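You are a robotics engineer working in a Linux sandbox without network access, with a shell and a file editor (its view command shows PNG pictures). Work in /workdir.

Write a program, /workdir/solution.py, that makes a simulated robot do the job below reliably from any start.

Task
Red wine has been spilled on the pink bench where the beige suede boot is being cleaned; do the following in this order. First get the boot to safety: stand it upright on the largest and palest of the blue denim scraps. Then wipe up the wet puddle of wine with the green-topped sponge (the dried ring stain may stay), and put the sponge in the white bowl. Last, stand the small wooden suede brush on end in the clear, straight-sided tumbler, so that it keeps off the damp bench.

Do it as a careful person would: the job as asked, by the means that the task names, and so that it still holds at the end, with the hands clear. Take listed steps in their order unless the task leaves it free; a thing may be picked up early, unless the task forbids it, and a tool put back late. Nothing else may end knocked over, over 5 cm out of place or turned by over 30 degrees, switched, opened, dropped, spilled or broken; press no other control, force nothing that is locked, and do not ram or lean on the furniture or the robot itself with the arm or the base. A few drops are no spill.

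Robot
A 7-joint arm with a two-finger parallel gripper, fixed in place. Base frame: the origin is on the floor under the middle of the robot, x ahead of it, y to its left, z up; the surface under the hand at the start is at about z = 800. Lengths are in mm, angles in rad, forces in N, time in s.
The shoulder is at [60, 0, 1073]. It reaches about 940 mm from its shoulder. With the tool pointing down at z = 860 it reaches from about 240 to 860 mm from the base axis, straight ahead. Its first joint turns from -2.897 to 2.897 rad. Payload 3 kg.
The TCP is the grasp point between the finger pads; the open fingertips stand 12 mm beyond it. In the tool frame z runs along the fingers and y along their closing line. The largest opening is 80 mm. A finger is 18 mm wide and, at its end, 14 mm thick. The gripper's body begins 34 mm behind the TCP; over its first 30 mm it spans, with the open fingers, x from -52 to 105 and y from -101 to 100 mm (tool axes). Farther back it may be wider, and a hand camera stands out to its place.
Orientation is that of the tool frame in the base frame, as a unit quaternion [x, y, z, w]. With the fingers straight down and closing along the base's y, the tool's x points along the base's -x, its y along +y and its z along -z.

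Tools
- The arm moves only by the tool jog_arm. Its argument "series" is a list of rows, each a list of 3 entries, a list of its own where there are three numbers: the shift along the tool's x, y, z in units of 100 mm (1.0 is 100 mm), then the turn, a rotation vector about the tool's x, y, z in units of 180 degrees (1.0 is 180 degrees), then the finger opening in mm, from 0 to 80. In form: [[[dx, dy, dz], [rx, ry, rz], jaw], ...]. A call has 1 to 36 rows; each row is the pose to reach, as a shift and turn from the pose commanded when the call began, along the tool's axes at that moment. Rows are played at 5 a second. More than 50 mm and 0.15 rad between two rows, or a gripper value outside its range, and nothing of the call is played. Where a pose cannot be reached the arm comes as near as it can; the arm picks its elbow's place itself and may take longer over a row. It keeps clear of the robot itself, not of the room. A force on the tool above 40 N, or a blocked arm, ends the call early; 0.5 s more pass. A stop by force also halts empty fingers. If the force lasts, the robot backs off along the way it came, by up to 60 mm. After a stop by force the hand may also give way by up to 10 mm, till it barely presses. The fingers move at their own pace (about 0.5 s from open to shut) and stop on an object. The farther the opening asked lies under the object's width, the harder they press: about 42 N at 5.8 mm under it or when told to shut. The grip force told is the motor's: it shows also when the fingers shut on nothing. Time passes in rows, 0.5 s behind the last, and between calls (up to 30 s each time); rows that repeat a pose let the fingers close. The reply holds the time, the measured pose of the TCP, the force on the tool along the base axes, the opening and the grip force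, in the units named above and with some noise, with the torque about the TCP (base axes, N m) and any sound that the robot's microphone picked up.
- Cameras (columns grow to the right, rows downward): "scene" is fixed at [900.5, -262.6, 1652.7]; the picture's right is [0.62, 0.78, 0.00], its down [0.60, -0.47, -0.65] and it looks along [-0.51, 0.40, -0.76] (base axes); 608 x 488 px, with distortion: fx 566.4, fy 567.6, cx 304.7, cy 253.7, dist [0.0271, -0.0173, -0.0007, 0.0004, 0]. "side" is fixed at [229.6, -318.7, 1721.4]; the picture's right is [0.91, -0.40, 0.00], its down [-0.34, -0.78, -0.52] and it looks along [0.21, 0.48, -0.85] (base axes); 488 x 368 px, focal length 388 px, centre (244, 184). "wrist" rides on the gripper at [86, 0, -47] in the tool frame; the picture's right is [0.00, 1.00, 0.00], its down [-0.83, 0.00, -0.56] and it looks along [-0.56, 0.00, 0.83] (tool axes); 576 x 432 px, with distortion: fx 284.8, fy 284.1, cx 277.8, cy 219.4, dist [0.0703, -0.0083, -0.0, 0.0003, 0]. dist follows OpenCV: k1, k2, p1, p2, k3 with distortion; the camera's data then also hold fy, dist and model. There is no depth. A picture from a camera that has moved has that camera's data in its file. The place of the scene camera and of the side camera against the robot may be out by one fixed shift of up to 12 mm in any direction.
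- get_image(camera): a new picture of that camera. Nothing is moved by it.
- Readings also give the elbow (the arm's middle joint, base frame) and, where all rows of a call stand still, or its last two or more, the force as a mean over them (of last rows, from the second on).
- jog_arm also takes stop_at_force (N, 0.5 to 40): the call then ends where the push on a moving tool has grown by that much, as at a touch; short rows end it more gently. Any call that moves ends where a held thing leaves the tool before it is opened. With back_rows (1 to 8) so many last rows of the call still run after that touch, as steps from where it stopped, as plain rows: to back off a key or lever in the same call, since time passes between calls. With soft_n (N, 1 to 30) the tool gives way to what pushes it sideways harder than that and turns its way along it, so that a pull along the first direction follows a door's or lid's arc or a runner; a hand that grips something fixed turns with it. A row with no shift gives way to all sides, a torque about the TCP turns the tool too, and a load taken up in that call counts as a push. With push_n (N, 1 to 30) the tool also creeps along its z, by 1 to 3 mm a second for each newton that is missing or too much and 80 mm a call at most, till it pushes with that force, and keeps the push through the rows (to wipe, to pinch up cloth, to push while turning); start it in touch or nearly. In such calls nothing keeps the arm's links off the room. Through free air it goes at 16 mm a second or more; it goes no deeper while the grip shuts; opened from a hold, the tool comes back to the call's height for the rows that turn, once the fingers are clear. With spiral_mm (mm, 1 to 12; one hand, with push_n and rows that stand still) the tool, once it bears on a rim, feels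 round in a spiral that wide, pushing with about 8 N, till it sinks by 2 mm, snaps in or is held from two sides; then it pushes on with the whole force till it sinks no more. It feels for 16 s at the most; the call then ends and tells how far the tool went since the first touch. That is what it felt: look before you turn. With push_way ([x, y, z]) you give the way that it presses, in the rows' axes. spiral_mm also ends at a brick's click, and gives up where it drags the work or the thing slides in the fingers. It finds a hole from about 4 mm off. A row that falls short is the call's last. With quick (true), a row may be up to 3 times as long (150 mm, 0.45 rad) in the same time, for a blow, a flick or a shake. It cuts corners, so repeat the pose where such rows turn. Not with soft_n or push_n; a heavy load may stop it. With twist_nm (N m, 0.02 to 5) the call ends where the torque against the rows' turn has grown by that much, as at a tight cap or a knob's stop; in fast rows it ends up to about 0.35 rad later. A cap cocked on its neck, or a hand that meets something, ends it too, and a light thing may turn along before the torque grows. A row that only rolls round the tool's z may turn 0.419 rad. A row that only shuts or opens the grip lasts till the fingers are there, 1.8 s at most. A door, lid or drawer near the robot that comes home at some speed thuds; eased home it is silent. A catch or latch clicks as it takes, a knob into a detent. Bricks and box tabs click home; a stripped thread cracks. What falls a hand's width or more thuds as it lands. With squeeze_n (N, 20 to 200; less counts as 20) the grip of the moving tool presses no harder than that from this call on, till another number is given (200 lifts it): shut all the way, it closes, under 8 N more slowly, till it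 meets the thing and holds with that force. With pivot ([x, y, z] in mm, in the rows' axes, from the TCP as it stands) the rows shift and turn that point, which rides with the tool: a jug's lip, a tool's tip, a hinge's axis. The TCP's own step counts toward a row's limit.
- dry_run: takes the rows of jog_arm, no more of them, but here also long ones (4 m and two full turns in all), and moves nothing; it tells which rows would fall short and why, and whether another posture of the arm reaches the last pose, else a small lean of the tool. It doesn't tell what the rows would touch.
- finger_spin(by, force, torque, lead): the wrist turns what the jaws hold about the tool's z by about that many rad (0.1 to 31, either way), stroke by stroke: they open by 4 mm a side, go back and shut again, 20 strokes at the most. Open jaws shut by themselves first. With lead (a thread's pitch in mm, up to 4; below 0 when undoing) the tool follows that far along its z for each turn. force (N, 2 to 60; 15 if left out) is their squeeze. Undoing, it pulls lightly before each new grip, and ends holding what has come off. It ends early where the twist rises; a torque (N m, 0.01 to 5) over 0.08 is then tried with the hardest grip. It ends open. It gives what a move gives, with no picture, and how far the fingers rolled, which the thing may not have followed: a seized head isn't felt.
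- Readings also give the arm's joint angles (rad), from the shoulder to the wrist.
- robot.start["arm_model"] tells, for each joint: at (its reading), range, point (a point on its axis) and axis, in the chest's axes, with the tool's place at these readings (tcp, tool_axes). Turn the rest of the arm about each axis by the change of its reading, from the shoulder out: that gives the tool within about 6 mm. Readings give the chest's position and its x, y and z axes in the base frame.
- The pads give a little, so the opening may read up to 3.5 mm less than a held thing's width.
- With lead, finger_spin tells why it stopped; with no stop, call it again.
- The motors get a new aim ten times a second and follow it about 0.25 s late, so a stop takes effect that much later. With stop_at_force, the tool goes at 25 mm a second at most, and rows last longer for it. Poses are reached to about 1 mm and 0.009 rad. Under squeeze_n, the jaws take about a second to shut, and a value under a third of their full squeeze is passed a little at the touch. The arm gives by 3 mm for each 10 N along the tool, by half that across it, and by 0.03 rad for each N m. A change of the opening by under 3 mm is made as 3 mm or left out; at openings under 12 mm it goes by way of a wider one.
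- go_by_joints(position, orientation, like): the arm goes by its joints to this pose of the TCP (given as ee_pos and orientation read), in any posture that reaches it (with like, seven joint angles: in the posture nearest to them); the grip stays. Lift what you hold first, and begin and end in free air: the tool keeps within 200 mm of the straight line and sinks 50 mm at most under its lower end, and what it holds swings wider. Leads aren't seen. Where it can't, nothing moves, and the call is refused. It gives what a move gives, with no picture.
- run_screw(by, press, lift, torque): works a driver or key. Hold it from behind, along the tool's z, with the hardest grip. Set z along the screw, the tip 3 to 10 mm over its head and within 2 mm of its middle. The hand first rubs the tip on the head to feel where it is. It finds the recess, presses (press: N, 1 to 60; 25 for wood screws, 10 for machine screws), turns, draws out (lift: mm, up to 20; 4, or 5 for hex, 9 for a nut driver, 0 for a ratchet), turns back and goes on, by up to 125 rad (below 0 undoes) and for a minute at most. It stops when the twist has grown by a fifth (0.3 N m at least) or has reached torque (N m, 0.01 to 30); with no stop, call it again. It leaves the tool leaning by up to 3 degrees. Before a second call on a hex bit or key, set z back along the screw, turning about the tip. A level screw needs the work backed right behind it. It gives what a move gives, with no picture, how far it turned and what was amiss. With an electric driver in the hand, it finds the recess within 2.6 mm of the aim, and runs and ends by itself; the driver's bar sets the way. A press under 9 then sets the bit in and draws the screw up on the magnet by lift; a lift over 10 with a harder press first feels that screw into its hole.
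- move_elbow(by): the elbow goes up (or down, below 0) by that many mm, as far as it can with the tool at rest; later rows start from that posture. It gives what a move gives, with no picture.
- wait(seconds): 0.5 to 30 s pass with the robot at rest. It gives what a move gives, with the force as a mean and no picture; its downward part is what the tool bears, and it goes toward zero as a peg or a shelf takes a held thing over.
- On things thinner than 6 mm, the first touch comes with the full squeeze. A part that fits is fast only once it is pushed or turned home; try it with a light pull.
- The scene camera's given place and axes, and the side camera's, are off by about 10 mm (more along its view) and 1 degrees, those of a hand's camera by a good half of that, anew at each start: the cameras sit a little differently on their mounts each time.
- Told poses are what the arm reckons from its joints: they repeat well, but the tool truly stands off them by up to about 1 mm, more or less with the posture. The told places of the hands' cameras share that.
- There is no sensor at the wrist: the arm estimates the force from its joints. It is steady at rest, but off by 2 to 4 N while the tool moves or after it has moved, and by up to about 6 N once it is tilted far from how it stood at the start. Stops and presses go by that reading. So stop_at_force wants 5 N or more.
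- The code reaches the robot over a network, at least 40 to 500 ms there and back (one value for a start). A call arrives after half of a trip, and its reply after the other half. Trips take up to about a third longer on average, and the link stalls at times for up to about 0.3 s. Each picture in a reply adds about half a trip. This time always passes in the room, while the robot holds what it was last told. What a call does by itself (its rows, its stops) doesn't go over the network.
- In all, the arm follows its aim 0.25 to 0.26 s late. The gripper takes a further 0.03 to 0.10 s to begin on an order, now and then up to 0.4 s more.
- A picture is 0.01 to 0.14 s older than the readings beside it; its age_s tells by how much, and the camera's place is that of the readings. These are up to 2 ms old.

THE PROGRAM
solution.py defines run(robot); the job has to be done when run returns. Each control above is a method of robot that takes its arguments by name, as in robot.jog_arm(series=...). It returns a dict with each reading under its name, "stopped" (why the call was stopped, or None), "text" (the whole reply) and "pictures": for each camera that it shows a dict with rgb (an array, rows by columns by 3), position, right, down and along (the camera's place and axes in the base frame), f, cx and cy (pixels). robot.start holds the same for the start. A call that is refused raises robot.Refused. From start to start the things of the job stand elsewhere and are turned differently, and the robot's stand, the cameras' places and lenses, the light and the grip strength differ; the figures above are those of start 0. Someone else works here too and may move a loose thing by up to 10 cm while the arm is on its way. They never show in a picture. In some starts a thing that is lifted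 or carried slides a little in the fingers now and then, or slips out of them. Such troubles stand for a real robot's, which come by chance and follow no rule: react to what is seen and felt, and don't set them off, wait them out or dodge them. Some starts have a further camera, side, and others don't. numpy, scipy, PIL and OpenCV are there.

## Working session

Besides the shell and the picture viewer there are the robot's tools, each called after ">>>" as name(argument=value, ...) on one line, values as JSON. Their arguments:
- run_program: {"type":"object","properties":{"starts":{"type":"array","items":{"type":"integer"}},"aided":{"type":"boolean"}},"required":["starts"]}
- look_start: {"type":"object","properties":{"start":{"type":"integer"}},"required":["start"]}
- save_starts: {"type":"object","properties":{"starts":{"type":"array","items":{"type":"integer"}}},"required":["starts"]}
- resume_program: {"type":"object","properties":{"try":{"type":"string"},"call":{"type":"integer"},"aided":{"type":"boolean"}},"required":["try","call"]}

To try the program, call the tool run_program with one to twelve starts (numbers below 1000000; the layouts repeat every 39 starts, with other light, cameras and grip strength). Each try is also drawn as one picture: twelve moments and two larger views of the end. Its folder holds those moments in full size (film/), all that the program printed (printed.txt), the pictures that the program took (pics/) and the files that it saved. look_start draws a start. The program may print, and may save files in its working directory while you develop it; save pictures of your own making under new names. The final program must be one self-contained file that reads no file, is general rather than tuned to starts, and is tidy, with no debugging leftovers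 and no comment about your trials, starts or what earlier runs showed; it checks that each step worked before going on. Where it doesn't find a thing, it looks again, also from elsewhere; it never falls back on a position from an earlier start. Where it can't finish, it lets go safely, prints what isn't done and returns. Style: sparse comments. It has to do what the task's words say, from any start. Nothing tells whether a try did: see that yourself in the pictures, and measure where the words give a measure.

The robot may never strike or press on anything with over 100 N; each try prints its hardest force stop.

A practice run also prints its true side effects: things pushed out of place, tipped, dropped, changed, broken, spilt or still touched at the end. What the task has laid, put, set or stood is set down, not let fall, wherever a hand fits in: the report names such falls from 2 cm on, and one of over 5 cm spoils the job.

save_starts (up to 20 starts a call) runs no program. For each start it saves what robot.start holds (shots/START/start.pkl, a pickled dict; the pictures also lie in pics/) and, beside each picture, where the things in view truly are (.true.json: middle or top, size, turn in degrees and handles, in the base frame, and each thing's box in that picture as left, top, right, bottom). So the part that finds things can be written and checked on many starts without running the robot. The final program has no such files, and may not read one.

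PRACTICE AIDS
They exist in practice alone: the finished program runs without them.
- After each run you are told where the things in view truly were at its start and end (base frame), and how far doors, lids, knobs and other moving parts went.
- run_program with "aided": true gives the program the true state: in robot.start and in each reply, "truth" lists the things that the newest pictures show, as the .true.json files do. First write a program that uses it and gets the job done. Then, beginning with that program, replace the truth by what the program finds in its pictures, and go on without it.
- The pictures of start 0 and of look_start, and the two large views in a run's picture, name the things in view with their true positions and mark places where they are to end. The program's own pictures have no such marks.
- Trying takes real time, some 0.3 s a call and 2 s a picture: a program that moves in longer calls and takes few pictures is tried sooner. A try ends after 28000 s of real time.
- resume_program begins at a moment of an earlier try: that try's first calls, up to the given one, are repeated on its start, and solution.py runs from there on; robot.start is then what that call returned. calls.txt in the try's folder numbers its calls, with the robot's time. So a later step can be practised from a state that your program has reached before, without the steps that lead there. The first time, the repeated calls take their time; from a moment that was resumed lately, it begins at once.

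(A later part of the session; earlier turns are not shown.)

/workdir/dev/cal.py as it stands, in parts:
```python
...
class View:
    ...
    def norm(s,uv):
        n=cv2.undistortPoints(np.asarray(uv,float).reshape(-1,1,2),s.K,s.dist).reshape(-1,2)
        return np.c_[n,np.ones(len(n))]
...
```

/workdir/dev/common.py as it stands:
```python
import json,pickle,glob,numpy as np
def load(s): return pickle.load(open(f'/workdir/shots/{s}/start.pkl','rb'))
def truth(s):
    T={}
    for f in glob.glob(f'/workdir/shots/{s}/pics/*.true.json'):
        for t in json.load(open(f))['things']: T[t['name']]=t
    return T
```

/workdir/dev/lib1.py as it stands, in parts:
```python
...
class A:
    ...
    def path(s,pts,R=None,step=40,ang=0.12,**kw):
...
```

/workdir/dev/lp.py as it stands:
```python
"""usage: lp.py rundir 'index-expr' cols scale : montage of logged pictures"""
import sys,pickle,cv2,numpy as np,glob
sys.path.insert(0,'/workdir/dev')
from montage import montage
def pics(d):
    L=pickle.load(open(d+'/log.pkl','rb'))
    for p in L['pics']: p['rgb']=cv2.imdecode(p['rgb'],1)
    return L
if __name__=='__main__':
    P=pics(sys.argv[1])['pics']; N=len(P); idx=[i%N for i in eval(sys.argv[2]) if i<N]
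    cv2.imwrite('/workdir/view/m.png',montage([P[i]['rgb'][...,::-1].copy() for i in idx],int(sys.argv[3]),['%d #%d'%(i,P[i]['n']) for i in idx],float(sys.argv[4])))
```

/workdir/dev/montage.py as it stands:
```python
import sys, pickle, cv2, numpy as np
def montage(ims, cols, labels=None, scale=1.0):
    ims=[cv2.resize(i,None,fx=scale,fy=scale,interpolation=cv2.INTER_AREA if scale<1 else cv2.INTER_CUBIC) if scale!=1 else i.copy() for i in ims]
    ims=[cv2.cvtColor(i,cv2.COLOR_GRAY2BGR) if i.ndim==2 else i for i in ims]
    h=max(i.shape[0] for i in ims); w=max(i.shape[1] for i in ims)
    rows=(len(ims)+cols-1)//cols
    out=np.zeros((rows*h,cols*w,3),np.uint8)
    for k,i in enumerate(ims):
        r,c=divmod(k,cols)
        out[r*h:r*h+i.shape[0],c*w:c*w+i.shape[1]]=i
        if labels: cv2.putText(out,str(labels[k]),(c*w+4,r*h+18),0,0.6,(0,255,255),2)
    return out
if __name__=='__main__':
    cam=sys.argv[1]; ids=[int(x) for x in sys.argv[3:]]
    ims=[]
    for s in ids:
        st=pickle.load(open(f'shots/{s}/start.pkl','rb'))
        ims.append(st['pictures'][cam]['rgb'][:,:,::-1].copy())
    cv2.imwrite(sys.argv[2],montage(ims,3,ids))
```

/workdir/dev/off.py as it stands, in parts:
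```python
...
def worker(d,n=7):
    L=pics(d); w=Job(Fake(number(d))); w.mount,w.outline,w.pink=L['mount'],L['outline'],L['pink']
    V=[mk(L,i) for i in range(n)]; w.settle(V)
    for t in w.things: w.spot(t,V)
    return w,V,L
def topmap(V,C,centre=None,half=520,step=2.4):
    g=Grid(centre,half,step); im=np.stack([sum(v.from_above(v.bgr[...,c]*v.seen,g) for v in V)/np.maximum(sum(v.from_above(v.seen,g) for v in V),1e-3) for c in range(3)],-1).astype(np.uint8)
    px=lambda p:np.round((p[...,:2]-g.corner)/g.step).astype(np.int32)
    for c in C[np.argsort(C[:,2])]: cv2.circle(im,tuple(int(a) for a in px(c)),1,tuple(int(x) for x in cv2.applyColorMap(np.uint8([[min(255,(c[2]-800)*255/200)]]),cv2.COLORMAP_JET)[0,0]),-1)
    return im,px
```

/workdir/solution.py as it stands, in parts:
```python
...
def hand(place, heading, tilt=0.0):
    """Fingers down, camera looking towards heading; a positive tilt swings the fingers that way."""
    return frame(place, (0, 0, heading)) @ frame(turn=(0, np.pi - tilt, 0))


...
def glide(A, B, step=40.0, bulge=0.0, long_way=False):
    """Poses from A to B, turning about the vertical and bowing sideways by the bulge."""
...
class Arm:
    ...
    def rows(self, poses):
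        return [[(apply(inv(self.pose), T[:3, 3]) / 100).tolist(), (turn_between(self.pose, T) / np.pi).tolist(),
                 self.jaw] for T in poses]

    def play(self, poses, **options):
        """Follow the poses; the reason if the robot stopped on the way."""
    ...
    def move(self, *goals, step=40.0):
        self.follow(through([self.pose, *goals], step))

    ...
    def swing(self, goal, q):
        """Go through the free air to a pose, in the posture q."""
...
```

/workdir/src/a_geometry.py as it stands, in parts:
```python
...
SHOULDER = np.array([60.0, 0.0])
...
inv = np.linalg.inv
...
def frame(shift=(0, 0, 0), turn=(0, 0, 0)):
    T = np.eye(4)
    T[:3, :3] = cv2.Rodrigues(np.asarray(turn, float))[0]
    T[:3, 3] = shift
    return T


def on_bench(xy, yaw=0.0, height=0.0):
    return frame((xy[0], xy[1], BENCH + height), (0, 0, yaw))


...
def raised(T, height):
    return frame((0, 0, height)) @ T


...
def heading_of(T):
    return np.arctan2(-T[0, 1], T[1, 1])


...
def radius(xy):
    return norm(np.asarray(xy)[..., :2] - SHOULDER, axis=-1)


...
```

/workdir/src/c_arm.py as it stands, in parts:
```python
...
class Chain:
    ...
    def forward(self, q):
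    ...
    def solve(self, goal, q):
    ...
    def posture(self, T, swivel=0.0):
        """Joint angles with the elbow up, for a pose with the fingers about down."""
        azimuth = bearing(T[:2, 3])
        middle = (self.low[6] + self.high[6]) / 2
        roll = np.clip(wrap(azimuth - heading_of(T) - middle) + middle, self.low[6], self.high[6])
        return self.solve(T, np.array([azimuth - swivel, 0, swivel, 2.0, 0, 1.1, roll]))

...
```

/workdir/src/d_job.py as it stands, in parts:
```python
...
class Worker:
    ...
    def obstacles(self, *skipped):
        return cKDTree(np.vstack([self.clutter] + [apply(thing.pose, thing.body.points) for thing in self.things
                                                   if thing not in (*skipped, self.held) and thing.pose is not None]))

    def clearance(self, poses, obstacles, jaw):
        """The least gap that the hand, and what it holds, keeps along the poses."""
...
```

```bash
cd /workdir && cat src/b_vision.py
```

```text
# ---------------------------------------------------------------- pictures

def disc(size):
    return cv2.getStructuringElement(cv2.MORPH_ELLIPSE, (2 * size + 1, 2 * size + 1))


def grown(mask, size):
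    return cv2.dilate(mask.astype(np.uint8), disc(size)) > 0


def shrunk(mask, size):
    return cv2.erode(mask.astype(np.uint8), disc(size)) > 0


def patched(mask):
    return ndimage.binary_fill_holes(shrunk(grown(mask, 2), 2))


def blobs(mask):
    labels, count = ndimage.label(mask)
    sizes = np.bincount(labels.ravel(), minlength=count + 1)[1:]
    return [labels == k + 1 for k in np.argsort(-sizes)[:8]]


class Grid:
    """A square map of the bench."""

    def __init__(self, centre, half, step):
        self.step, self.size = step, int(2 * half / step) + 1
        self.corner = np.array(centre[:2], float) - half

    def places(self, mask):
        return np.argwhere(mask)[:, ::-1] * self.step + self.corner

    def within_reach(self):
        return radius(self.places(np.ones((self.size, self.size)))).reshape(self.size, self.size) < REACH


class View:
    """An undistorted picture with its colours taken relative to the bench's pink."""

    def __init__(self, picture, tool=None, jaw=0.0, pink=PINK):
        self.K = np.array([[picture["f"], 0, picture["cx"]],
                           [0, picture.get("fy", picture["f"]), picture["cy"]], [0, 0, 1]], float)
        u, _, vt = np.linalg.svd(np.array([picture[axis] for axis in ("right", "down", "along")], float).T)
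        self.told = frame(picture["position"])
        self.told[:3, :3] = u @ vt
        self.pose, self.tool, self.jaw = self.told, tool, jaw
        lens = np.array(picture.get("dist", np.zeros(5)), float)
        rgb = cv2.undistort(np.ascontiguousarray(picture["rgb"]), self.K, lens)
        self.grey = cv2.cvtColor(rgb, cv2.COLOR_RGB2GRAY)
        self.framed = cv2.undistort(np.full_like(self.grey, 255), self.K, lens) == 255
        self.framed = shrunk(np.pad(self.framed[1:-1, 1:-1], 1), 2)
        self.open = self.seen = self.framed

        logs = np.log(cv2.GaussianBlur(rgb.astype(np.float32), (0, 0), 0.9) + 4)
        tones = np.stack([logs[..., 0] - logs[..., 1], logs[..., 1] - logs[..., 2], logs.mean(-1)], -1)
        red, yellow, light = np.moveaxis(tones, -1, 0)
        pinkish = (np.abs(red - 0.42) < 0.2) & (np.abs(yellow - 0.13) < 0.21) & (red > yellow + 0.1) & (light > 4.2)
        self.pink = np.median(tones[pinkish], 0) if pinkish.mean() > 0.04 else np.array(pink)
        self.tones = (tones - self.pink).astype(np.float32)
        red, yellow, light = np.moveaxis(self.tones, -1, 0)
        bench = (np.abs(red - 0.02) < 0.14) & (np.abs(yellow) < 0.14) & (light > -1.0)
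        wine = (red > 0.2) & (red < 0.62) & (np.abs(yellow + 0.03) < 0.13) & (light < -0.25)
        powder = (red < 0) & (yellow > 0.35 * red - 0.03) & (yellow < 0.1) & (light > -0.7)
        cloth = (red < -0.3) & (yellow < -0.05) & (light > -1.5)
        solid = {"tan": (yellow - 0.55 * red > 0.21) & (red > -0.45) & (red < 0.35),
                 "green": (red < -0.5) & (yellow > -0.03),
                 "blue": (red + yellow < -0.62) & (yellow < -0.15) & (light > -1.8),
                 "white": (np.abs(red + 0.36) < 0.12) & (np.abs(yellow + 0.09) < 0.11) & (light > -0.75)}
        solid["motley"] = solid["tan"] | solid["green"] | (light < -0.65) & (red < -0.02) & (yellow > -0.2)
        self.colours = {name: patched(mask & self.framed) for name, mask in solid.items()}
        self.colours.update(bench=bench, wine=wine, level=bench | powder | cloth, dark=light < -1.3)
        self.lines = np.minimum(cv2.morphologyEx(np.ascontiguousarray(light), cv2.MORPH_BLACKHAT, disc(6)), 0.45)

    def settle(self, mount, outline):
        """Correct the camera's place; leave out the fingers and all that lies beyond the bench."""
        self.pose = self.told @ mount
        fingers = corners(hand_boxes(self.jaw)[:4] + np.array([[-3], [3]]))
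        self.open = self.seen = self.framed & ~self.shadow(fingers, self.tool)
        if outline is not None:
            v, u = np.indices(self.grey.shape)
            rays = np.stack([u, v, np.ones_like(u)], -1) @ (self.pose[:3, :3] @ inv(self.K)).T
            eye = self.pose[:3, 3]
            for a, b in zip(outline, np.roll(outline, -1, 0)):
                self.seen = self.seen & (rays @ np.cross(np.r_[a, BENCH] - eye, np.r_[b, BENCH] - eye) < 0)

    def project(self, points):
        p = apply(inv(self.pose), points)
        return np.clip((p @ self.K.T)[..., :2] / np.maximum(p[..., 2:], 5), -4000, 4000)

    def rays(self, pixels):
        rays = np.c_[pixels, np.ones(len(pixels))] @ (self.pose[:3, :3] @ inv(self.K)).T
        return rays / norm(rays, axis=1, keepdims=True)

    def shadow(self, pieces, T):
        """The pixels covered by convex pieces at pose T."""
        mask = np.zeros_like(self.grey)
        for piece in pieces:
            points = apply(T, piece)
            points = points[apply(inv(self.pose), points)[:, 2] > 10]
            if len(points) > 2:
                hull = cv2.convexHull(np.round(self.project(points) * 8).astype(np.int32))
                cv2.fillConvexPoly(mask, hull, 1, cv2.LINE_8, 3)
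        return mask > 0

    def sample(self, image, points):
        return ndimage.map_coordinates(image, np.moveaxis(self.project(points), -1, 0)[::-1], order=1, cval=np.nan)

    def edges(self, across, down, grain=0):
        steps = norm(cv2.Sobel(cv2.morphologyEx(self.tones, cv2.MORPH_OPEN, disc(grain)), -1, across, down), axis=-1)
        return np.where(shrunk(self.framed, 4), cv2.GaussianBlur(np.tanh(2 * steps), (0, 0), 1.6), np.nan)

    def pixels_per_mm(self, point):
        return self.K[0, 0] / max(apply(inv(self.pose), point)[2], 30)

    def from_above(self, image, grid, height=0.0):
        plane = np.array([[grid.step, 0, grid.corner[0]], [0, grid.step, grid.corner[1]],
                          [0, 0, BENCH + height], [0, 0, 1]])
        H = self.K @ inv(self.pose)[:3] @ plane
        warped = cv2.warpPerspective(image.astype(np.float32), H, (grid.size, grid.size),
                                     flags=cv2.INTER_LINEAR | cv2.WARP_INVERSE_MAP)
        index = np.arange(grid.size)
        return warped * (H[2, 0] * index[None] + H[2, 1] * index[:, None] + H[2, 2] > 20)


def tally(sights, colour, grid, height=0.0):
    """For each cell, in how many pictures it shows the colour and in how many it shows at all."""
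    hits = sum(view.from_above(view.colours[colour] & seen, grid, height) for view, seen in sights)
    return hits, sum(view.from_above(seen, grid, height) for view, seen in sights)


def bench_outline(views):
    grid = Grid((300, 0), 1300, 6.0)
    hits, looks = tally([(view, view.open) for view in views], "bench", grid)
    found = blobs(shrunk((hits > 0.5) & (hits > 0.5 * looks), 2))
    if not found:
        return None
    hull = cv2.convexHull(grid.places(grown(found[0], 2)).astype(np.float32))
    return cv2.approxPolyDP(hull, 6.0, True)[:, 0].astype(float)


def calibrate(views):
    """The hand camera's error on its mount, from marks on the bench seen in several pictures."""
    sift, marks = cv2.SIFT_create(contrastThreshold=0.012), []
    for view in views:
        eye, along = view.pose[:3, 3], view.pose[:3, 2]
        grid = Grid(eye + along * min((BENCH - eye[2]) / along[2], 600), 480, 1.5)
        level = shrunk(shrunk(grown(view.colours["level"], 2), 2) & view.seen, 5)
        image = view.from_above(view.grey, grid).astype(np.uint8)
        keys = sift.detect(image, (view.from_above(level, grid) > 0.9).astype(np.uint8))
        keys = list({key.pt: key for key in keys}.values())
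        for key in keys:
            key.angle = 0
        keys, looks = sift.compute(image, keys)
        if len(keys) > 5:
            places = np.c_[cv2.KeyPoint_convert(keys) * grid.step + grid.corner, np.full(len(keys), BENCH)]
            marks.append((view.told, places, apply(inv(view.pose), places), looks))
    pairs = []
    for (A, p, a, d), (B, q, b, e) in itertools.combinations(marks, 2):
        near = (norm(p[:, None] - q[None], axis=2) < 50).astype(np.uint8)
        pairs += [(A, B, a[m[0].queryIdx], b[m[0].trainIdx]) for m in cv2.BFMatcher().knnMatch(d, e, 2, near)
                  if len(m) == 2 and m[0].distance < min(0.75 * m[1].distance, 280)]
    if len(pairs) < 40:
        return np.eye(4), 0
    A, B, a, b = map(np.array, zip(*pairs))
    pixel = np.hypot(a[:, 2], b[:, 2])[:, None] / views[0].K[0, 0]

    def gaps(x):
        ends = []
        for told, ray in ((A, a), (B, b)):
            T = told @ frame(x[:3], x[3:6])
            ray = np.einsum("nij,nj->ni", T[:, :3, :3], ray)
            ends.append(T[:, :2, 3] + ray[:, :2] * ((BENCH + 1 + x[6] - T[:, 2, 3]) / ray[:, 2])[:, None])
        return (ends[0] - ends[1]) / pixel

    sigma, x = np.array([5, 5, 5, 0.01, 0.01, 0.01, 0.4]), np.zeros(7)
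    for scale in np.geomspace(10, 0.8, 20):
        r = gaps(x)
        J = np.stack([(gaps(x + 0.01 * e) - r) / 0.01 for e in np.diag(sigma)], -1).reshape(-1, 7)
        w = np.repeat(0.5 / (1 + (norm(r, axis=1) / scale) ** 2) ** 2, 2)
        x = x - sigma * np.linalg.solve(J.T * w @ J + np.eye(7), J.T * w @ r.ravel() + x / sigma)
    return frame(x[:3], x[3:6]), int((norm(gaps(x), axis=1) < 1.2).sum())


# ---------------------------------------------------------------- things

class Thing:
    """A loose thing: its whole body, and the part of it that shows in one colour."""

    def __init__(self, name, colour, body, face=None, yaws=12, sweep=np.pi, good=0.7):
        self.name, self.colour, self.body, self.face, self.good = name, colour, body, face or body, good
        self.yaws = np.arange(yaws) * sweep / yaws
        self.pose, self.loose = None, True

    @property
    def place(self):
        return apply(self.pose, self.body.centre)

    def tumble(self):
        """From now on any of its sides may be up."""

    def fit(self, sights, T):
        """Shift and turn the pose till the face's outline meets the colour's edge."""
        origins, rays, weights, inset = [], [], [], []
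        for view, seen in sights:
            mask, zoom = view.colours[self.colour], view.pixels_per_mm(apply(T, self.face.centre))
            near = ndimage.maximum_filter(view.shadow(self.face.pieces, T), int(40 * zoom) + 5)
            pixels = np.argwhere(mask & ~shrunk(mask, 1) & shrunk(seen, 2) & near)[:, ::-1]
            pixels = pixels[np.random.default_rng(0).permutation(len(pixels))[:300 // min(len(sights), 4)]]
            rays.append(view.rays(pixels))
            origins += [view.pose[:3, 3]] * len(pixels)
            weights += [0.2 / (0.5 + zoom ** -2)] * len(pixels)
            inset += [0.5 / zoom] * len(pixels)
        if len(origins) < 15:
            return T
        origins, rays, sigma = np.array(origins), np.vstack(rays), np.array([40, 40, 0, 0, 0, 0.5])
        x, pose, pivot = np.zeros(6), T, frame(apply(T, self.face.centre))
        for scale in np.geomspace(16, 2, 12):
            points = self.face.graze(apply(inv(pose), origins), rays @ pose[:3, :3])
            r = self.face.distance(points) + inset
            local = inv(pivot) @ pose
            normals = gradient(self.face.distance, points) @ local[:3, :3].T
            J = -np.c_[normals, np.cross(apply(local, points), normals)] * sigma
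            w = np.array(weights) / (1 + (r / scale) ** 2) ** 2
            x -= np.linalg.solve(J.T * w @ J + np.eye(6), J.T * w @ r + x)
            pose = pivot @ frame((x * sigma)[:3], (x * sigma)[3:]) @ inv(pivot) @ T
        return pose

    def shift(self, A, B):
        return norm(apply(A, self.face.points) - apply(B, self.face.points), axis=1).max()

    def shown(self, view, seen, T):
        """The share of the thing that a picture would show at this pose."""
        u, v = np.round(view.project(apply(T, self.face.points * 0.9 + self.face.centre * 0.1))).astype(int).T
        return seen[np.clip(v, 0, seen.shape[0] - 1), np.clip(u, 0, seen.shape[1] - 1)].mean()

    def match(self, sights, T):
        """Near 1 where the colour fills the outline and ends there."""
        filled = area = spilt = band = 0
        for view, seen in sights:
            mask, shadow = view.colours[self.colour], view.shadow(self.face.pieces, T)
            size = int(np.clip(3 * view.pixels_per_mm(apply(T, self.face.centre)), 1, 8))
            inner = shrunk(shadow, size) & seen
            outer = grown(shadow, 3 * size) & ~grown(shadow, size) & seen
            filled, area = filled + (mask & inner).sum(), area + inner.sum()
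            spilt, band = spilt + (mask & outer).sum(), band + outer.sum()
        return filled / max(area, 150) - spilt / max(band, 1)

    def search(self, sights, grid):
        """The pose on the bench, and its match, that best explains the pictures."""
        heights = self.face.points[:, 2]
        levels = heights[:1] if self.face.flat else np.linspace(heights.min(), heights.max(), 9)[1::2]
        planes = []
        for level in levels:
            hits, looks = tally(sights, self.colour, grid, level)
            planes.append(cv2.GaussianBlur((2 * hits - looks) / np.maximum(looks, 1), (0, 0), 1))
        count = int((self.face.span + 12) / grid.step)
        axis = np.arange(-count, count + 1) * grid.step
        scores = []
        for yaw in self.yaws:
            score = area = 0
            for level, plane in zip(levels, planes):
                cells = lattice(axis, axis, [level])[:, :, 0].swapaxes(0, 1)
                d = self.face.distance(apply(frame(turn=(0, 0, -yaw)), cells))
                kernel = (d < 0) - 1.0 * self.face.flat * ((d > 2) & (d < 10))
                score = score + cv2.filter2D(plane, -1, kernel.astype(np.float32), borderType=cv2.BORDER_CONSTANT)
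                area += np.abs(kernel).sum()
            scores.append(score / area)
        scores, best = np.array(scores) * grid.within_reach(), (None, 0.0)
        for _ in range(4):
            k, row, column = np.unravel_index(scores.argmax(), scores.shape)
            if scores[k, row, column] < 0.25 or best[1] > 0.9:
                break
            T = self.fit(sights, on_bench(grid.corner + grid.step * np.array([column, row]), self.yaws[k]))
            if max(self.shown(*sight, T) for sight in sights) > 0.35:
                best = max(best, (T, self.match(sights, T)), key=lambda found: found[1])
            alike = np.abs(wrap(self.yaws - self.yaws[k])) < 0.8
            scores[alike, max(row - 8, 0):row + 9, max(column - 8, 0):column + 9] = 0
        return best


class Sponge(Thing):
    def __init__(self):
        super().__init__("sponge", "green", block((-44, -31, 0), (44, 31, 32), 4), Flat((44, 30.5), 8, 29.5))

    def tumble(self):
        self.colour, self.face = "motley", self.body


class Brush(Thing):
    def __init__(self):
        super().__init__("brush", "tan", block((-60, -20, 0), (60, 20, 33), 3), block((-60, -20, 15), (60, 20, 33), 4))
        self.width, self.tumbled = 40.0, False

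    def tumble(self, width=36.5):
        self.colour, self.width, self.tumbled = "motley", width, True
        self.body = self.face = block((-60, -width / 2, 0), (60, width / 2, 73 - width), 5)

    def seat(self, view, hold):
        """Between the pads it can only slide and swing: the hold that lays its outline on edges."""
        half, top, grain = self.width / 2 - 0.8, 70 - self.width, 10 * self.tumbled
        across, down, length = view.edges(1, 0, grain), view.edges(0, 1, grain), np.linspace(-55, 55, 16)
        lines = [(1.0, across, length, (-half, half)), (-0.3, across, length[::2], (-half - 5, half + 5)),
                 (0.5, down, (-59, 59), (-12, -4, 4, 12)), (-0.4, across, (-72, -66, 66, 72), (-half, half))]
        slides = lattice(np.arange(-22, 23, 2), np.linspace(-1.5, 1.5, 5), np.arange(-22, 23, 2)).reshape(-1, 1, 3)
        best = (-np.inf, hold)
        for swing in np.arange(-28, 29) * 0.03:
            H = frame(turn=(0, swing, 0)) @ hold
            score = -0.08 * np.tanh(norm(slides[:, 0], axis=1) / 6 + abs(swing) / 0.1)
            for weight, edges, xs, ys in lines:
                found = view.sample(edges, apply(view.tool, apply(H, lattice(xs, ys, [top]).reshape(-1, 3)) + slides))
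                if xs is length:
                    score += np.nansum(found, 1) / np.maximum(np.isfinite(found).sum(1), 14)
                else:
                    score += weight * np.nan_to_num(found, nan=0.3).mean(1)
            best = max(best, (score.max(), frame(slides[score.argmax(), 0]) @ H), key=lambda option: option[0])
        return best[1]


class Tumbler(Thing):
    """Clear glass shows only by the dark line of its rim."""
    RIM, HEIGHT = 34.5, 109.0

    def __init__(self):
        super().__init__("tumbler", None, turned(36, 36, 110), Flat((self.RIM + 4,) * 2, self.RIM + 4, self.HEIGHT))

    def rings(self, sights, grid):
        count = int((self.RIM + 10) / grid.step)
        r = norm(lattice(*[np.arange(-count, count + 1) * grid.step] * 2), axis=-1)
        inner, ring, outer = (np.exp(-0.5 * ((r - self.RIM - d) / 1.3) ** 2).astype(np.float32) for d in (-6, 0, 6))
        kernel = ring / ring.sum() - 0.5 * inner / inner.sum() - 0.5 * outer / outer.sum()
        dark = sum(view.from_above(view.lines * seen, grid, self.HEIGHT) for view, seen in sights)
        looks = sum(view.from_above(seen, grid, self.HEIGHT) for view, seen in sights)
        dark = cv2.filter2D(np.sqrt(dark / np.maximum(looks, 1)), -1, kernel, borderType=cv2.BORDER_CONSTANT)
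        share = cv2.filter2D(np.minimum(looks, 1), -1, ring / ring.sum(), borderType=cv2.BORDER_CONSTANT)
        return 4 * dark / np.maximum(share, 0.7)

    def fit(self, sights, T):
        grid = Grid(T[:2, 3], 56, 0.5)
        score = self.rings(sights, grid)[92:-92, 92:-92]
        return on_bench(grid.places(np.pad(score == score.max(), 92))[0])

    def match(self, sights, T):
        score = self.rings(sights, Grid(T[:2, 3], 50, 1.0))
        return float(score[50, 50])

    def surrounds(self, view):
        """Whether the near side of the rim crosses the plain back of the brush."""
        x, y = (view.pose - self.pose)[:2, 3]
        arc = np.c_[unit(np.arctan2(y, x) + np.linspace(-0.4, 0.4, 15)).T * self.RIM, np.full(15, self.HEIGHT)]
        arcs = apply(self.pose, arc + lattice([0], [0], np.arange(-8, 8.1, 0.5)).reshape(-1, 1, 3))
        return np.nan_to_num(view.sample(view.edges(0, 1), arcs), nan=0.5).mean(1).max() > 0.4

    def search(self, sights, grid):
        grid = Grid(grid.corner + grid.step * (grid.size - 1) / 2, grid.step * (grid.size - 1) / 2, 1.5)
        score = self.rings(sights, grid) * grid.within_reach()
        T = self.fit(sights, on_bench(grid.places(score == score.max())[0]))
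        return T, self.match(sights, T)


def find_scrap(sights):
    """The largest and palest piece of denim."""
    grid = Grid(SHOULDER, REACH + 200, 3.0)
    hits, looks = tally(sights, "blue", grid, 2)
    light = sum(view.from_above(view.tones[..., 2] * (view.colours["blue"] & seen), grid, 2) for view, seen in sights)
    pieces = [piece for piece in blobs(shrunk((hits > 0.5) & (hits > 0.4 * looks), 2)) if piece.sum() > 600]
    if not pieces:
        return None
    piece = max(pieces, key=lambda piece: np.log(piece.sum()) + light[piece].sum() / hits[piece].sum())
    centre, size, angle = cv2.minAreaRect(grid.places(grown(piece, 2)).astype(np.float32))
    half = np.sort(size)[::-1] / 2
    scrap = Thing("pale denim scrap", "blue", Flat(half, 6, 2), good=0.8)
    scrap.pose = scrap.fit(sights, on_bench(centre, np.radians(angle + 90 * (size[0] < size[1]))))
    return scrap if radius(centre) < REACH else None


def find_puddle(sights):
    """The places of the largest solid patch of wine; a dried ring is too thin to count."""
    grid = Grid(SHOULDER, REACH, 2.0)
    hits, looks = tally(sights, "wine", grid)
    wet = shrunk(grown((hits > 0.5) & (hits > 0.3 * looks), 1), 1)
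    cores = blobs(shrunk(wet, 7) & grid.within_reach())
    if not cores:
        return None
    return grid.places(ndimage.binary_fill_holes(ndimage.binary_propagation(cores[0], mask=wet)))


def find_clutter(sights):
    """Points on whatever else lies on the bench, taken as mounds over the places where no bench shows."""
    grid = Grid(SHOULDER, REACH + 100, 6.0)
    hits, looks = tally(sights, "level", grid, 8)
    covered = grown(shrunk((hits < 0.4 * looks) & (looks > 0.9), 1), 1)
    covered = ndimage.binary_fill_holes(shrunk(grown(covered, 3), 3))
    covered = grown(shrunk(covered, 3), 3)
    tops = np.minimum(25 + ndimage.distance_transform_edt(covered) * grid.step, 90)
    rim = grid.places(covered & ~shrunk(covered, 1))
    return np.vstack([np.c_[grid.places(covered), BENCH + tops[covered]], np.c_[rim, np.full(len(rim), BENCH + 12)]])
```

```bash
cd /workdir && cat > dev/wipe37.py <<'EOF'
exec(open('/workdir/dev/off.py').read())
d='runs/018_start115'
w,V,L=worker(d)
w.wine=w.wet=L['wine']; w.clutter=L['clutter']
ch=w.arm.chain
print(ch.low,ch.high)
print(np.round(ch.low,3).tolist(),np.round(ch.high,3).tolist())
print(ch.points, ch.axes)
print('wine',w.wine.min(0),w.wine.max(0), radius(w.wine).min(), radius(w.wine).max())
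w.boot.pose=on_bench((641,203),np.radians(-39))
w.held=w.sponge; w.hold=frame((0.2,0.5,24.4),np.radians((-0.3,-180,0)))
w.arm.width=33.4
obs=w.obstacles()
def parts(q,T,obstacles):
    q=ch.solve(T,q)
    if q is None: return None
    _, points, axes = ch.forward(q)
    forearm = np.linspace(points[3], points[4], 7)
    plate = forearm[4:] + np.outer((40, 60, 70), axes[5])
    links = np.vstack([forearm, plate, points[6], T[:3, 3] - 70 * T[:3, 2]])
    column = np.minimum(links[3:], (np.inf, np.inf, points[0, 2])) * (0, 0, 1) + (*SHOULDER, 0)
    return np.round(q,2),np.round([100 * min((q - ch.low).min(), (ch.high - q).min(), q[3] - 0.4),norm(links[:, :2] - ch.POLE, axis=1).min() - 125,norm(links[3:] - column, axis=1).min() - 180,obstacles.query(links[:-1])[0].min() - 70])
for xy in ((400,49),(370,49),(350,49)):
  for yaw in range(0,360,30):
    T=on_bench(xy,np.radians(yaw))@inv(w.hold)
    q=ch.posture(raised(T,150))
    print(xy,yaw,'h',round(np.degrees(heading_of(T))),None if q is None else parts(q,T,obs),round(w.clearance([T],obs,33.4)))
im,px=topmap(V,w.clutter,(420,30),300,1.0)
for p in w.wine: cv2.circle(im,tuple(int(a) for a in px(p)),0,(0,255,0),-1)
cv2.imwrite('view/m.png',im)
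EOF
python3 dev/wipe37.py; grep -n "^ *[0-9.]* *\(choose\|look_for\|!!\)" runs/018_start115/trace.txt | cut -c1-120 | sed -n 1,60p
```

```text
[-2.9 -1.7 -2.9  0.1 -2.9 -0.6 -3.6] [2.9 1.7 2.9 3.  2.9 3.1 2.1]
[-2.862, -1.728, -2.862, 0.105, -2.862, -0.576, -3.648] [2.862, 1.728, 2.862, 3.037, 2.862, 3.124, 2.077]
[[  59.8    0.  1073. ]
 [  59.8    0.  1073. ]
 [ -81.4   55.  1350.3]
 [ -16.3   23.2 1389.7]
 [ 336.6 -142.8 1435.9]
 [ 336.6 -142.8 1435.9]
 [ 416.5 -179.7 1328.9]] [[ 0.   0.   1. ]
 [ 0.4  0.9  0. ]
 [-0.4  0.2  0.9]
 [ 0.4  0.9  0. ]
 [ 0.9 -0.4 -0.1]
 [ 0.4  0.9 -0. ]
 [-0.  -0.  -1. ]]
wine [352.   6.] [448.  88.] 297.3213749463701 393.57337308308854
(400, 49) 0 h 0 (array([ 0.1,  0. , -0. ,  2.9, -0. ,  0.2,  0.1]), array([ 14., 232.,  34.,  19.])) 2
(400, 49) 30 h 30 (array([ 0.1,  0. , -0. ,  2.9, -0. ,  0.2, -0.4]), array([ 14., 232.,  35.,  20.])) 9
(400, 49) 60 h 60 (array([ 0.1,  0. , -0. ,  2.9, -0. ,  0.2, -0.9]), array([ 14., 232.,  35.,  20.])) 2
(400, 49) 90 h 90 (array([ 0.1,  0. , -0. ,  2.9, -0. ,  0.2, -1.4]), array([ 14., 232.,  35.,  20.])) 2
(400, 49) 120 h 120 (array([ 0.1,  0. , -0. ,  2.9, -0. ,  0.2, -1.9]), array([ 14., 232.,  35.,  20.])) 24
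(400, 49) 150 h 150 (array([ 0.1,  0. , -0. ,  2.9, -0. ,  0.2, -2.5]), array([ 14., 232.,  34.,  20.])) 2
(400, 49) 180 h 180 (array([ 0.1,  0. , -0. ,  2.9, -0. ,  0.2, -3. ]), array([ 14., 232.,  34.,  20.])) 2
(400, 49) 210 h -150 (array([ 0.1,  0. ,  0. ,  2.9, -0. ,  0.2, -3.5]), array([ 13., 232.,  34.,  20.])) 8
(400, 49) 240 h -120 None 33
(400, 49) 270 h -90 (array([ 0.1,  0. ,  0. ,  2.9, -0. ,  0.2,  1.7]), array([ 14., 232.,  34.,  20.])) 33
(400, 49) 300 h -60 (array([ 0.1,  0. , -0. ,  2.9, -0. ,  0.2,  1.2]), array([ 14., 232.,  34.,  19.])) 29
(400, 49) 330 h -30 (array([ 0.1,  0. , -0. ,  2.9, -0. ,  0.2,  0.7]), array([ 14., 232.,  34.,  19.])) 2
(370, 49) 0 h 0 (array([ 0.2, -0. , -0. ,  3. , -0. ,  0.2,  0.2]), array([  5., 216.,  11.,  19.])) 2
(370, 49) 30 h 30 (array([ 0.2, -0. , -0. ,  3. , -0. ,  0.2, -0.4]), array([  5., 216.,  11.,  19.])) 3
(370, 49) 60 h 60 (array([ 0.2, -0. , -0. ,  3. , -0. ,  0.2, -0.9]), array([  5., 216.,  11.,  19.])) 19
(370, 49) 90 h 90 (array([ 0.2, -0. , -0. ,  3. , -0. ,  0.2, -1.4]), array([  5., 216.,  11.,  20.])) 3
(370, 49) 120 h 120 (array([ 0.2, -0. , -0. ,  3. , -0. ,  0.2, -1.9]), array([  5., 216.,  11.,  20.])) 2
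(370, 49) 150 h 150 (array([ 0.2, -0. , -0. ,  3. , -0. ,  0.2, -2.5]), array([  5., 215.,  11.,  20.])) 5
(370, 49) 180 h 180 (array([ 0.2, -0. , -0. ,  3. , -0. ,  0.2, -3. ]), array([  5., 215.,  11.,  20.])) 2
(370, 49) 210 h -150 (array([ 0.2, -0. ,  0. ,  3. , -0. ,  0.2, -3.5]), array([  5., 215.,  11.,  20.])) 3
(370, 49) 240 h -120 None 29
(370, 49) 270 h -90 (array([ 0.2, -0. ,  0. ,  3. , -0. ,  0.2,  1.7]), array([  5., 215.,  10.,  19.])) 33
(370, 49) 300 h -60 (array([ 0.2, -0. , -0. ,  3. , -0. ,  0.2,  1.2]), array([  5., 215.,  10.,  19.])) 32
(370, 49) 330 h -30 (array([ 0.2, -0. , -0. ,  3. , -0. ,  0.2,  0.7]), array([  5., 215.,  11.,  19.])) 5
(350, 49) 0 h 0 None 1
(350, 49) 30 h 30 None 1
(350, 49) 60 h 60 None 22
(350, 49) 90 h 90 None 1
(350, 49) 120 h 120 None 3
(350, 49) 150 h 150 None 22
(350, 49) 180 h 180 None 1
(350, 49) 210 h -150 None 1
(350, 49) 240 h -120 None 22
(350, 49) 270 h -90 None 35
(350, 49) 300 h -60 None 35
(350, 49) 330 h -30 None 22
22:  16.8    choose 18 evals 2 cost 0.00 strain 0.11 <-7.0 0.0 168.0 -125.1 125.1 -4.7> 0 cpu 0.0
41:  30.8    choose 1200 evals 1 cost 0.72 strain 0.00 0 0 False cpu 0.0
61:  46.3    choose 54 evals 5 cost 2.60 strain 0.39 <0.0 0.0 24.0 0.0 179.1 18.0> 0 cpu 0.0
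81:  59.0    choose 720 evals 391 cost 33.78 strain 2.48 0 0 False cpu 7.8
93:  80.2    choose 336 evals 39 cost -0.55 strain 1.78 -110.20 0 False cpu 0.3
99:  82.5 look_for_wine 415 cpu 0.4
100:  82.5    choose 720 evals 424 cost 28.88 strain 5.16 0 0 False cpu 8.4
112: 103.7    choose 336 evals 179 cost -0.28 strain 4.47 -56.00 0 False cpu 2.3
118: 108.3 look_for_wine 193 cpu 2.4
119: 108.3 !! carry NoWay there is no clear way for the arm
120: 108.3 !! wipe NoWay there is no clear way for the arm
123: 121.3    choose 1980 evals 37 cost 2.81 strain 2.19 0 0 False cpu 0.6
147: 142.1    choose 54 evals 2 cost 0.00 strain 0.10 <0.0 0.0 24.0 0.0 180.0 0.0> 0 cpu 0.0
168: 157.4 !! wipe Trouble stopped in row 2: the held thing left the tool; the commanded pose is now the measured one
171: 158.2    choose 1980 evals 1 cost 0.57 strain 0.00 0 0 False cpu 0.0
195: 174.4    choose 54 evals 2 cost 0.00 strain 0.10 <0.0 0.0 24.0 0.0 180.0 0.0> 0 cpu 0.0
215: 188.2 !! carry NoWay there is no clear way for the arm
216: 188.2 !! wipe NoWay there is no clear way for the arm
219: 201.1    choose 1980 evals 1 cost 0.55 strain 0.00 0 0 False cpu 0.0
242: 217.5    choose 54 evals 2 cost 0.00 strain 0.10 <0.0 0.0 24.0 0.0 180.0 0.0> 0 cpu 0.0
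262: 230.0 !! carry NoWay there is no clear way for the arm
263: 230.0 !! wipe NoWay there is no clear way for the arm
266: 242.2    choose 1980 evals 1 cost 0.55 strain 0.00 0 0 False cpu 0.0
289: 258.5    choose 54 evals 2 cost 0.00 strain 0.10 <0.0 0.0 24.0 0.0 180.0 0.0> 0 cpu 0.0
309: 270.9    choose 720 evals 584 cost 61.08 strain 8.16 0 0 False cpu 10.5
321: 290.9    choose 336 evals 269 cost -0.55 strain 7.28 -109.50 0 False cpu 3.6
327: 296.3 look_for_wine 51 cpu 3.6
328: 296.3 !! carry NoWay there is no clear way for the arm
329: 296.3 !! wipe NoWay there is no clear way for the arm
332: 305.8    choose 1980 evals 4 cost 2.68 strain 0.69 0 0 False cpu 0.0
356: 325.6    choose 54 evals 2 cost 0.00 strain 0.10 <0.0 0.0 24.0 0.0 180.0 0.0> 0 cpu 0.0
378: 339.6    choose 720 evals 505 cost 57.70 strain 8.60 0 90 False cpu 9.6
390: 359.4    choose 336 evals 332 cost 0.00 strain 9.43 0 0 False cpu 4.8
396: 366.6 look_for_wine 3 cpu 4.9
398: 366.6    choose 1080 evals 156 cost 0.70 strain 3.18 35 0 False cpu 2.8
422: 385.5 !! reach_over NoWay there is no clear way for the arm
423: 385.5    choose 54 evals 1 cost 0.00 strain 0.08 <0.0 0.0 25.0 -180.0 0.0 0.0> 0 cpu 0.0
439: 396.5 !! stand_brush NoWay there is no clear way for the arm
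442: 397.3    choose 1980 evals 2 cost 2.24 strain 0.00 0 0 False cpu 0.0
472: 419.6    choose 36 evals 9 cost 0.72 strain 0.15 <-49.0 0.0 20.0 172.0 -0.0 53.2> 0 cpu 0.0
484: 426.6    choose 36 evals 2 cost 0.00 strain 0.03 <-49.0 0.0 20.0 168.5 -0.0 63.4> 0 cpu 0.0
503: 435.8    choose 2016 evals 46 cost -0.38 strain 0.14 -193.17 0 False cpu 0.6
```

View /workdir/view/m.png

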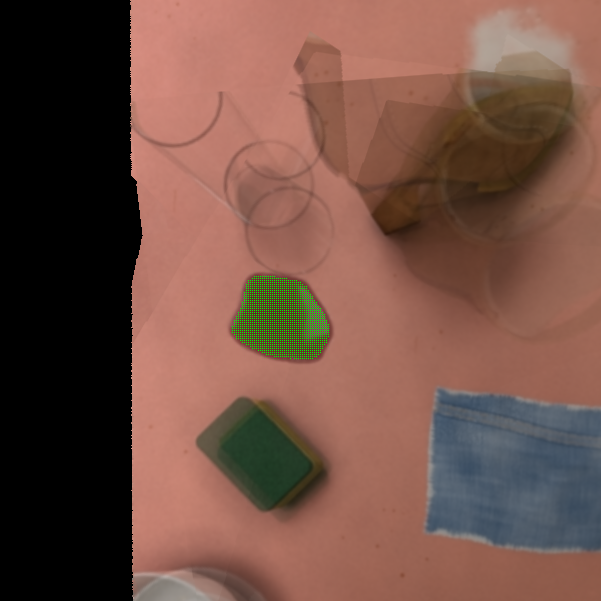

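```bash
cd /workdir && cp solution.py /tmp/dev_solution.py && cat src/[a-d]_*.py > solution.py && cat >> solution.py <<'EOF'

def run(robot):
    arm = Arm(robot)
    for heading in (-90, -60, 120):
        T = hand((420, 55, 1100), np.radians(heading))
        arm.swing(T, arm.chain.posture(T))
        arm.jaw = 33.0
        arm.move(raised(T, -130))
        for x in (420, 380, 360, 340, 320, 300):
            G = hand((x, 55, 823), np.radians(heading))
            r = robot.dry_run(series=arm.rows([hand((420, 55, 823), np.radians(heading)), G]))
            print(heading, x, r['text'][:110].replace('\n', ' '))
        if heading == -90:
            for x in (420, 390, 370, 350, 330, 310, 350, 420):
                s = arm.play(glide(arm.pose, hand((x, 70, 850), np.radians(heading)), 22))
                print(x, np.round(arm.pose[:3, 3]), np.round(arm.q, 2), s)
EOF
python3 - <<'EOF'
import sys; sys.path.insert(0,'/workdir/dev')
from common import truth
import numpy as np
for n in range(39):
    try: t=truth(n)
    except Exception as e: print(n,e); continue
    if n==0: print(type(t), list(t)[:20] if isinstance(t,dict) else [x['name'] for x in t])
    break
EOF
```

```text
<class 'dict'> ['suede boot', 'pale denim scrap', 'sponge', 'white bowl', 'suede brush', 'tumbler']
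```

>>> run_program(starts=[115], aided=true)

```text
start 115: the program ran to its end; ended at 30 s after 36 calls; force stops 0; side effects: sponge was laid on the spill, not wiped over it; picture: runs/019_start115/film.png
truly, at the start (base frame, mm): suede boot middle [586.0, -105.0, 894.0], turned -35.0 degrees; pale denim scrap middle [642.0, 203.0, 801.0], its own corners [[555.0, 116.0, 801.0], [741.0, 136.0, 802.0], [728.0, 284.0, 801.0], [542.0, 264.0, 801.0]], 100% lying open; sponge middle [391.0, 184.0, 816.0]; white bowl middle [318.0, 357.0, 831.0], turned 111.0 degrees; suede brush middle [436.0, -350.0, 816.0], turned 154.0 degrees; tumbler middle [383.0, -73.0, 855.0], turned -49.0 degrees
truly, at the end (base frame, mm): suede boot middle [586.0, -105.0, 894.0], turned -35.0 degrees; pale denim scrap middle [642.0, 203.0, 801.0], its own corners [[555.0, 116.0, 801.0], [741.0, 136.0, 802.0], [728.0, 284.0, 801.0], [542.0, 264.0, 801.0]], 100% lying open; sponge middle [391.0, 184.0, 816.0]; white bowl middle [318.0, 357.0, 831.0], turned 111.0 degrees; suede brush middle [436.0, -350.0, 816.0], turned 154.0 degrees; tumbler middle [383.0, -73.0, 855.0], turned -49.0 degrees; shoe care drawer middle [470.0, 183.0, 673.0], slid to 0.0 (shut 0.0, open 340.0)
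truly, parts that move: shoe care drawer slides from 0 (shut) to 340 (open) mm: 0 at the start, 0 to 0 on the way, 0 at the end
-90 420 every row is in reach
-90 380 every row is in reach
-90 360 every row is in reach
-90 340 every row is in reach
-90 320 every row is in reach
-90 300 would fall short: row 2 (row 2: joint 4 at its end (1 is at the shoulder); short by 6.0 mm and 0.0 rad; anothe
420 [419.  70. 850.] [ 0.15 -0.03  0.05  2.84  0.02  0.33  1.74] None
390 [390.  70. 850.] [ 0.15 -0.1   0.06  2.92  0.01  0.32  1.77] None
370 [370.  70. 850.] [ 0.16 -0.15  0.07  2.98  0.03  0.31  1.78] None
350 [350.  70. 850.] [-0.14 -0.22  0.49  3.03  0.34  0.32  1.59] None
330 [330.  70. 850.] [-0.58 -0.43  1.14  3.03  0.95  0.48  1.21] None
310 [312.  70. 850.] [-0.71 -0.91  1.46  3.03  1.37  0.92  0.99] None
350 [351.  70. 850.] [-0.91 -0.87  1.52  2.92  1.34  0.9   0.95] None
420 [420.  70. 851.] [-1.21 -0.86  1.64  2.72  1.28  0.91  0.91] None
-60 420 every row is in reach
-60 380 every row is in reach
-60 360 every row is in reach
-60 340 every row is in reach
-60 320 every row is in reach
-60 300 would fall short: row 2 (row 2: joint 4 at its end (1 is at the shoulder); short by 6.0 mm and 0.0 rad; anothe
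120 420 every row is in reach
120 380 every row is in reach
120 360 every row is in reach
120 340 every row is in reach
120 320 every row is in reach
120 300 would fall short: row 2 (row 2: joint 4 at its end (1 is at the shoulder); short by 4.0 mm and 0.0 rad; anothe
```

```bash
cd /workdir && cp /tmp/dev_solution.py solution.py && sed -n 150,175p runs/018_start115/trace.txt | cut -c1-190; grep -c "left the tool" runs/01[678]*/trace.txt | grep -v ":0" | tr '\n' ' '; echo; grep -h "survey middle" runs/01[5678]*/trace.txt | sed 's/.*wine \[ *\([-0-9.]*\) *\([-0-9.]*\) *\] \([0-9]*\).*/\1 \2 \3/' | awk '{printf "%d\n", sqrt(($1-60)^2+$2^2)}' | sort -n | tr '\n' ' '
```

```text
 146.4 reach_over sponge cpu 0.0
 146.4   #71 pic 20 wrist
 146.4 spot sponge True <663.0 -123.1 800.0 0.0 0.0 45.2> err [-2.  -3.1] yaw  m 0.96 cpu 0.0
 146.4 watch sponge 2.04 cpu 0.1
 148.0   #72 jog 3 [ 662 -123  863] h45 t0 F [0.2, -1.3, -0.1] w 79.40 0.20 q [-0.2  0.5 -0.   2.   0.   0.7 -1. ] 
 148.0   #73 pic 21 wrist
 148.0 spot sponge True <663.3 -123.8 800.0 0.0 0.0 45.6> err [-1.7 -3.8] yaw  m 0.98 cpu 0.0
 148.0 watch sponge 1.09 cpu 0.1
 150.8   #74 jog 10 stop_at_force=10 [ 664 -123  825] h45 t0 F [-1.2, -0.8, 2.5] w 79.40 0.10 q [-0.2  0.6 -0.   2.   0.   0.6 -1. ] 
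 150.8   #75 pic 22 wrist
 150.8 spot sponge True <661.4 -125.2 800.0 0.0 0.0 44.9> err [-3.6 -5.2] yaw  m 0.98 cpu 0.0
 150.8 watch sponge 2.82 cpu 0.1
 153.1   #76 jog 3 [ 664 -124  825] h45 t0 F [-0.5, 0.1, 2.6] w 34.20 9.40 q [-0.2  0.6 -0.   2.   0.   0.6 -1. ] stopped in row 3: the held thing left the tool; the commanded pose is  stopp
 154.1   #77 jog 3 [ 664 -123  826] h45 t0 F [0.3, 1.4, 1.9] w 34.20 9.00 q [-0.2  0.6 -0.   2.   0.   0.6 -1. ] stopped in row 3: the held thing left the tool; the commanded pose is  stoppe
 155.1   #78 jog 3 [ 664 -123  826] h45 t0 F [-0.2, 1.4, 2.2] w 34.20 9.50 q [-0.2  0.6 -0.   2.   0.   0.6 -1. ] stopped in row 3: the held thing left the tool; the commanded pose is  stopp
 156.1   #79 jog 3 [ 664 -123  826] h45 t0 F [0.6, 2.0, 1.7] w 34.20 9.10 q [-0.2  0.6 -0.   2.   0.   0.6 -1. ] stopped in row 3: the held thing left the tool; the commanded pose is  stoppe
 157.4   #80 jog 2 [ 664 -124  850] h45 t0 F [-0.7, -0.7, 0.9] w 33.80 8.90 q [-0.2  0.5 -0.   2.   0.   0.7 -1. ] stopped in row 2: the held thing left the tool; the commanded pose is  stop
 157.4       ~truth sponge [666.0, -121.0, 817.0] -> [666.0, -121.0, 839.0] yaw None tilt None
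 157.4 !! wipe Trouble stopped in row 2: the held thing left the tool; the commanded pose is now the measured one
 158.2   #81 jog 1 [ 664 -124  870] h45 t0 F [-0.2, 1.4, -0.6] w 33.40 8.80 q [-0.2  0.5 -0.   2.   0.   0.7 -1. ] 
 158.2       ~truth sponge [666.0, -121.0, 839.0] -> [666.0, -121.0, 858.0] yaw None tilt None
 158.2    choose 1980 evals 1 cost 0.57 strain 0.00 0 0 False cpu 0.0
 159.5   #82 jog 3 [ 661 -119  866] h45 t0 F [0.6, -0.5, 0.3] w 33.40 9.30 q [-0.2  0.5 -0.   2.   0.   0.7 -1. ] 
 159.5       ~truth sponge [666.0, -121.0, 858.0] -> [663.0, -117.0, 854.0] yaw None tilt None
 159.5 check_hold sponge off [ 3.  3. -2.] tilt None w 33.40 <0.9 0.2 25.9 0.3 -179.8 -0.0> cpu 0.0
 159.5 carry cpu 0.1
runs/016_start78/trace.txt:1 runs/016_start79/trace.txt:1 runs/016_start83/trace.txt:1 runs/016_start84/trace.txt:9 runs/016_start85/trace.txt:4 runs/017_start100/trace.txt:1 runs/017_start88/trace.txt:1 runs/017_start89/trace.txt:6 runs/017_start95/trace.txt:1 runs/017_start96/trace.txt:1 runs/017_start97/trace.txt:2 runs/017_start99/trace.txt:6 runs/018_start101/trace.txt:2 runs/018_start103/trace.txt:7 runs/018_start107/trace.txt:1 runs/018_start108/trace.txt:8 runs/018_start112/trace.txt:1 runs/018_start115/trace.txt:13 
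344 345 345 354 355 355 355 356 357 358 363 364 370 370 370 371 373 388 403 404 404 404 404 405 418 420 421 423 424 433 433 433 434 434 434 451 453 453 465 467 467 468 480 481 498 512 532 571 
```

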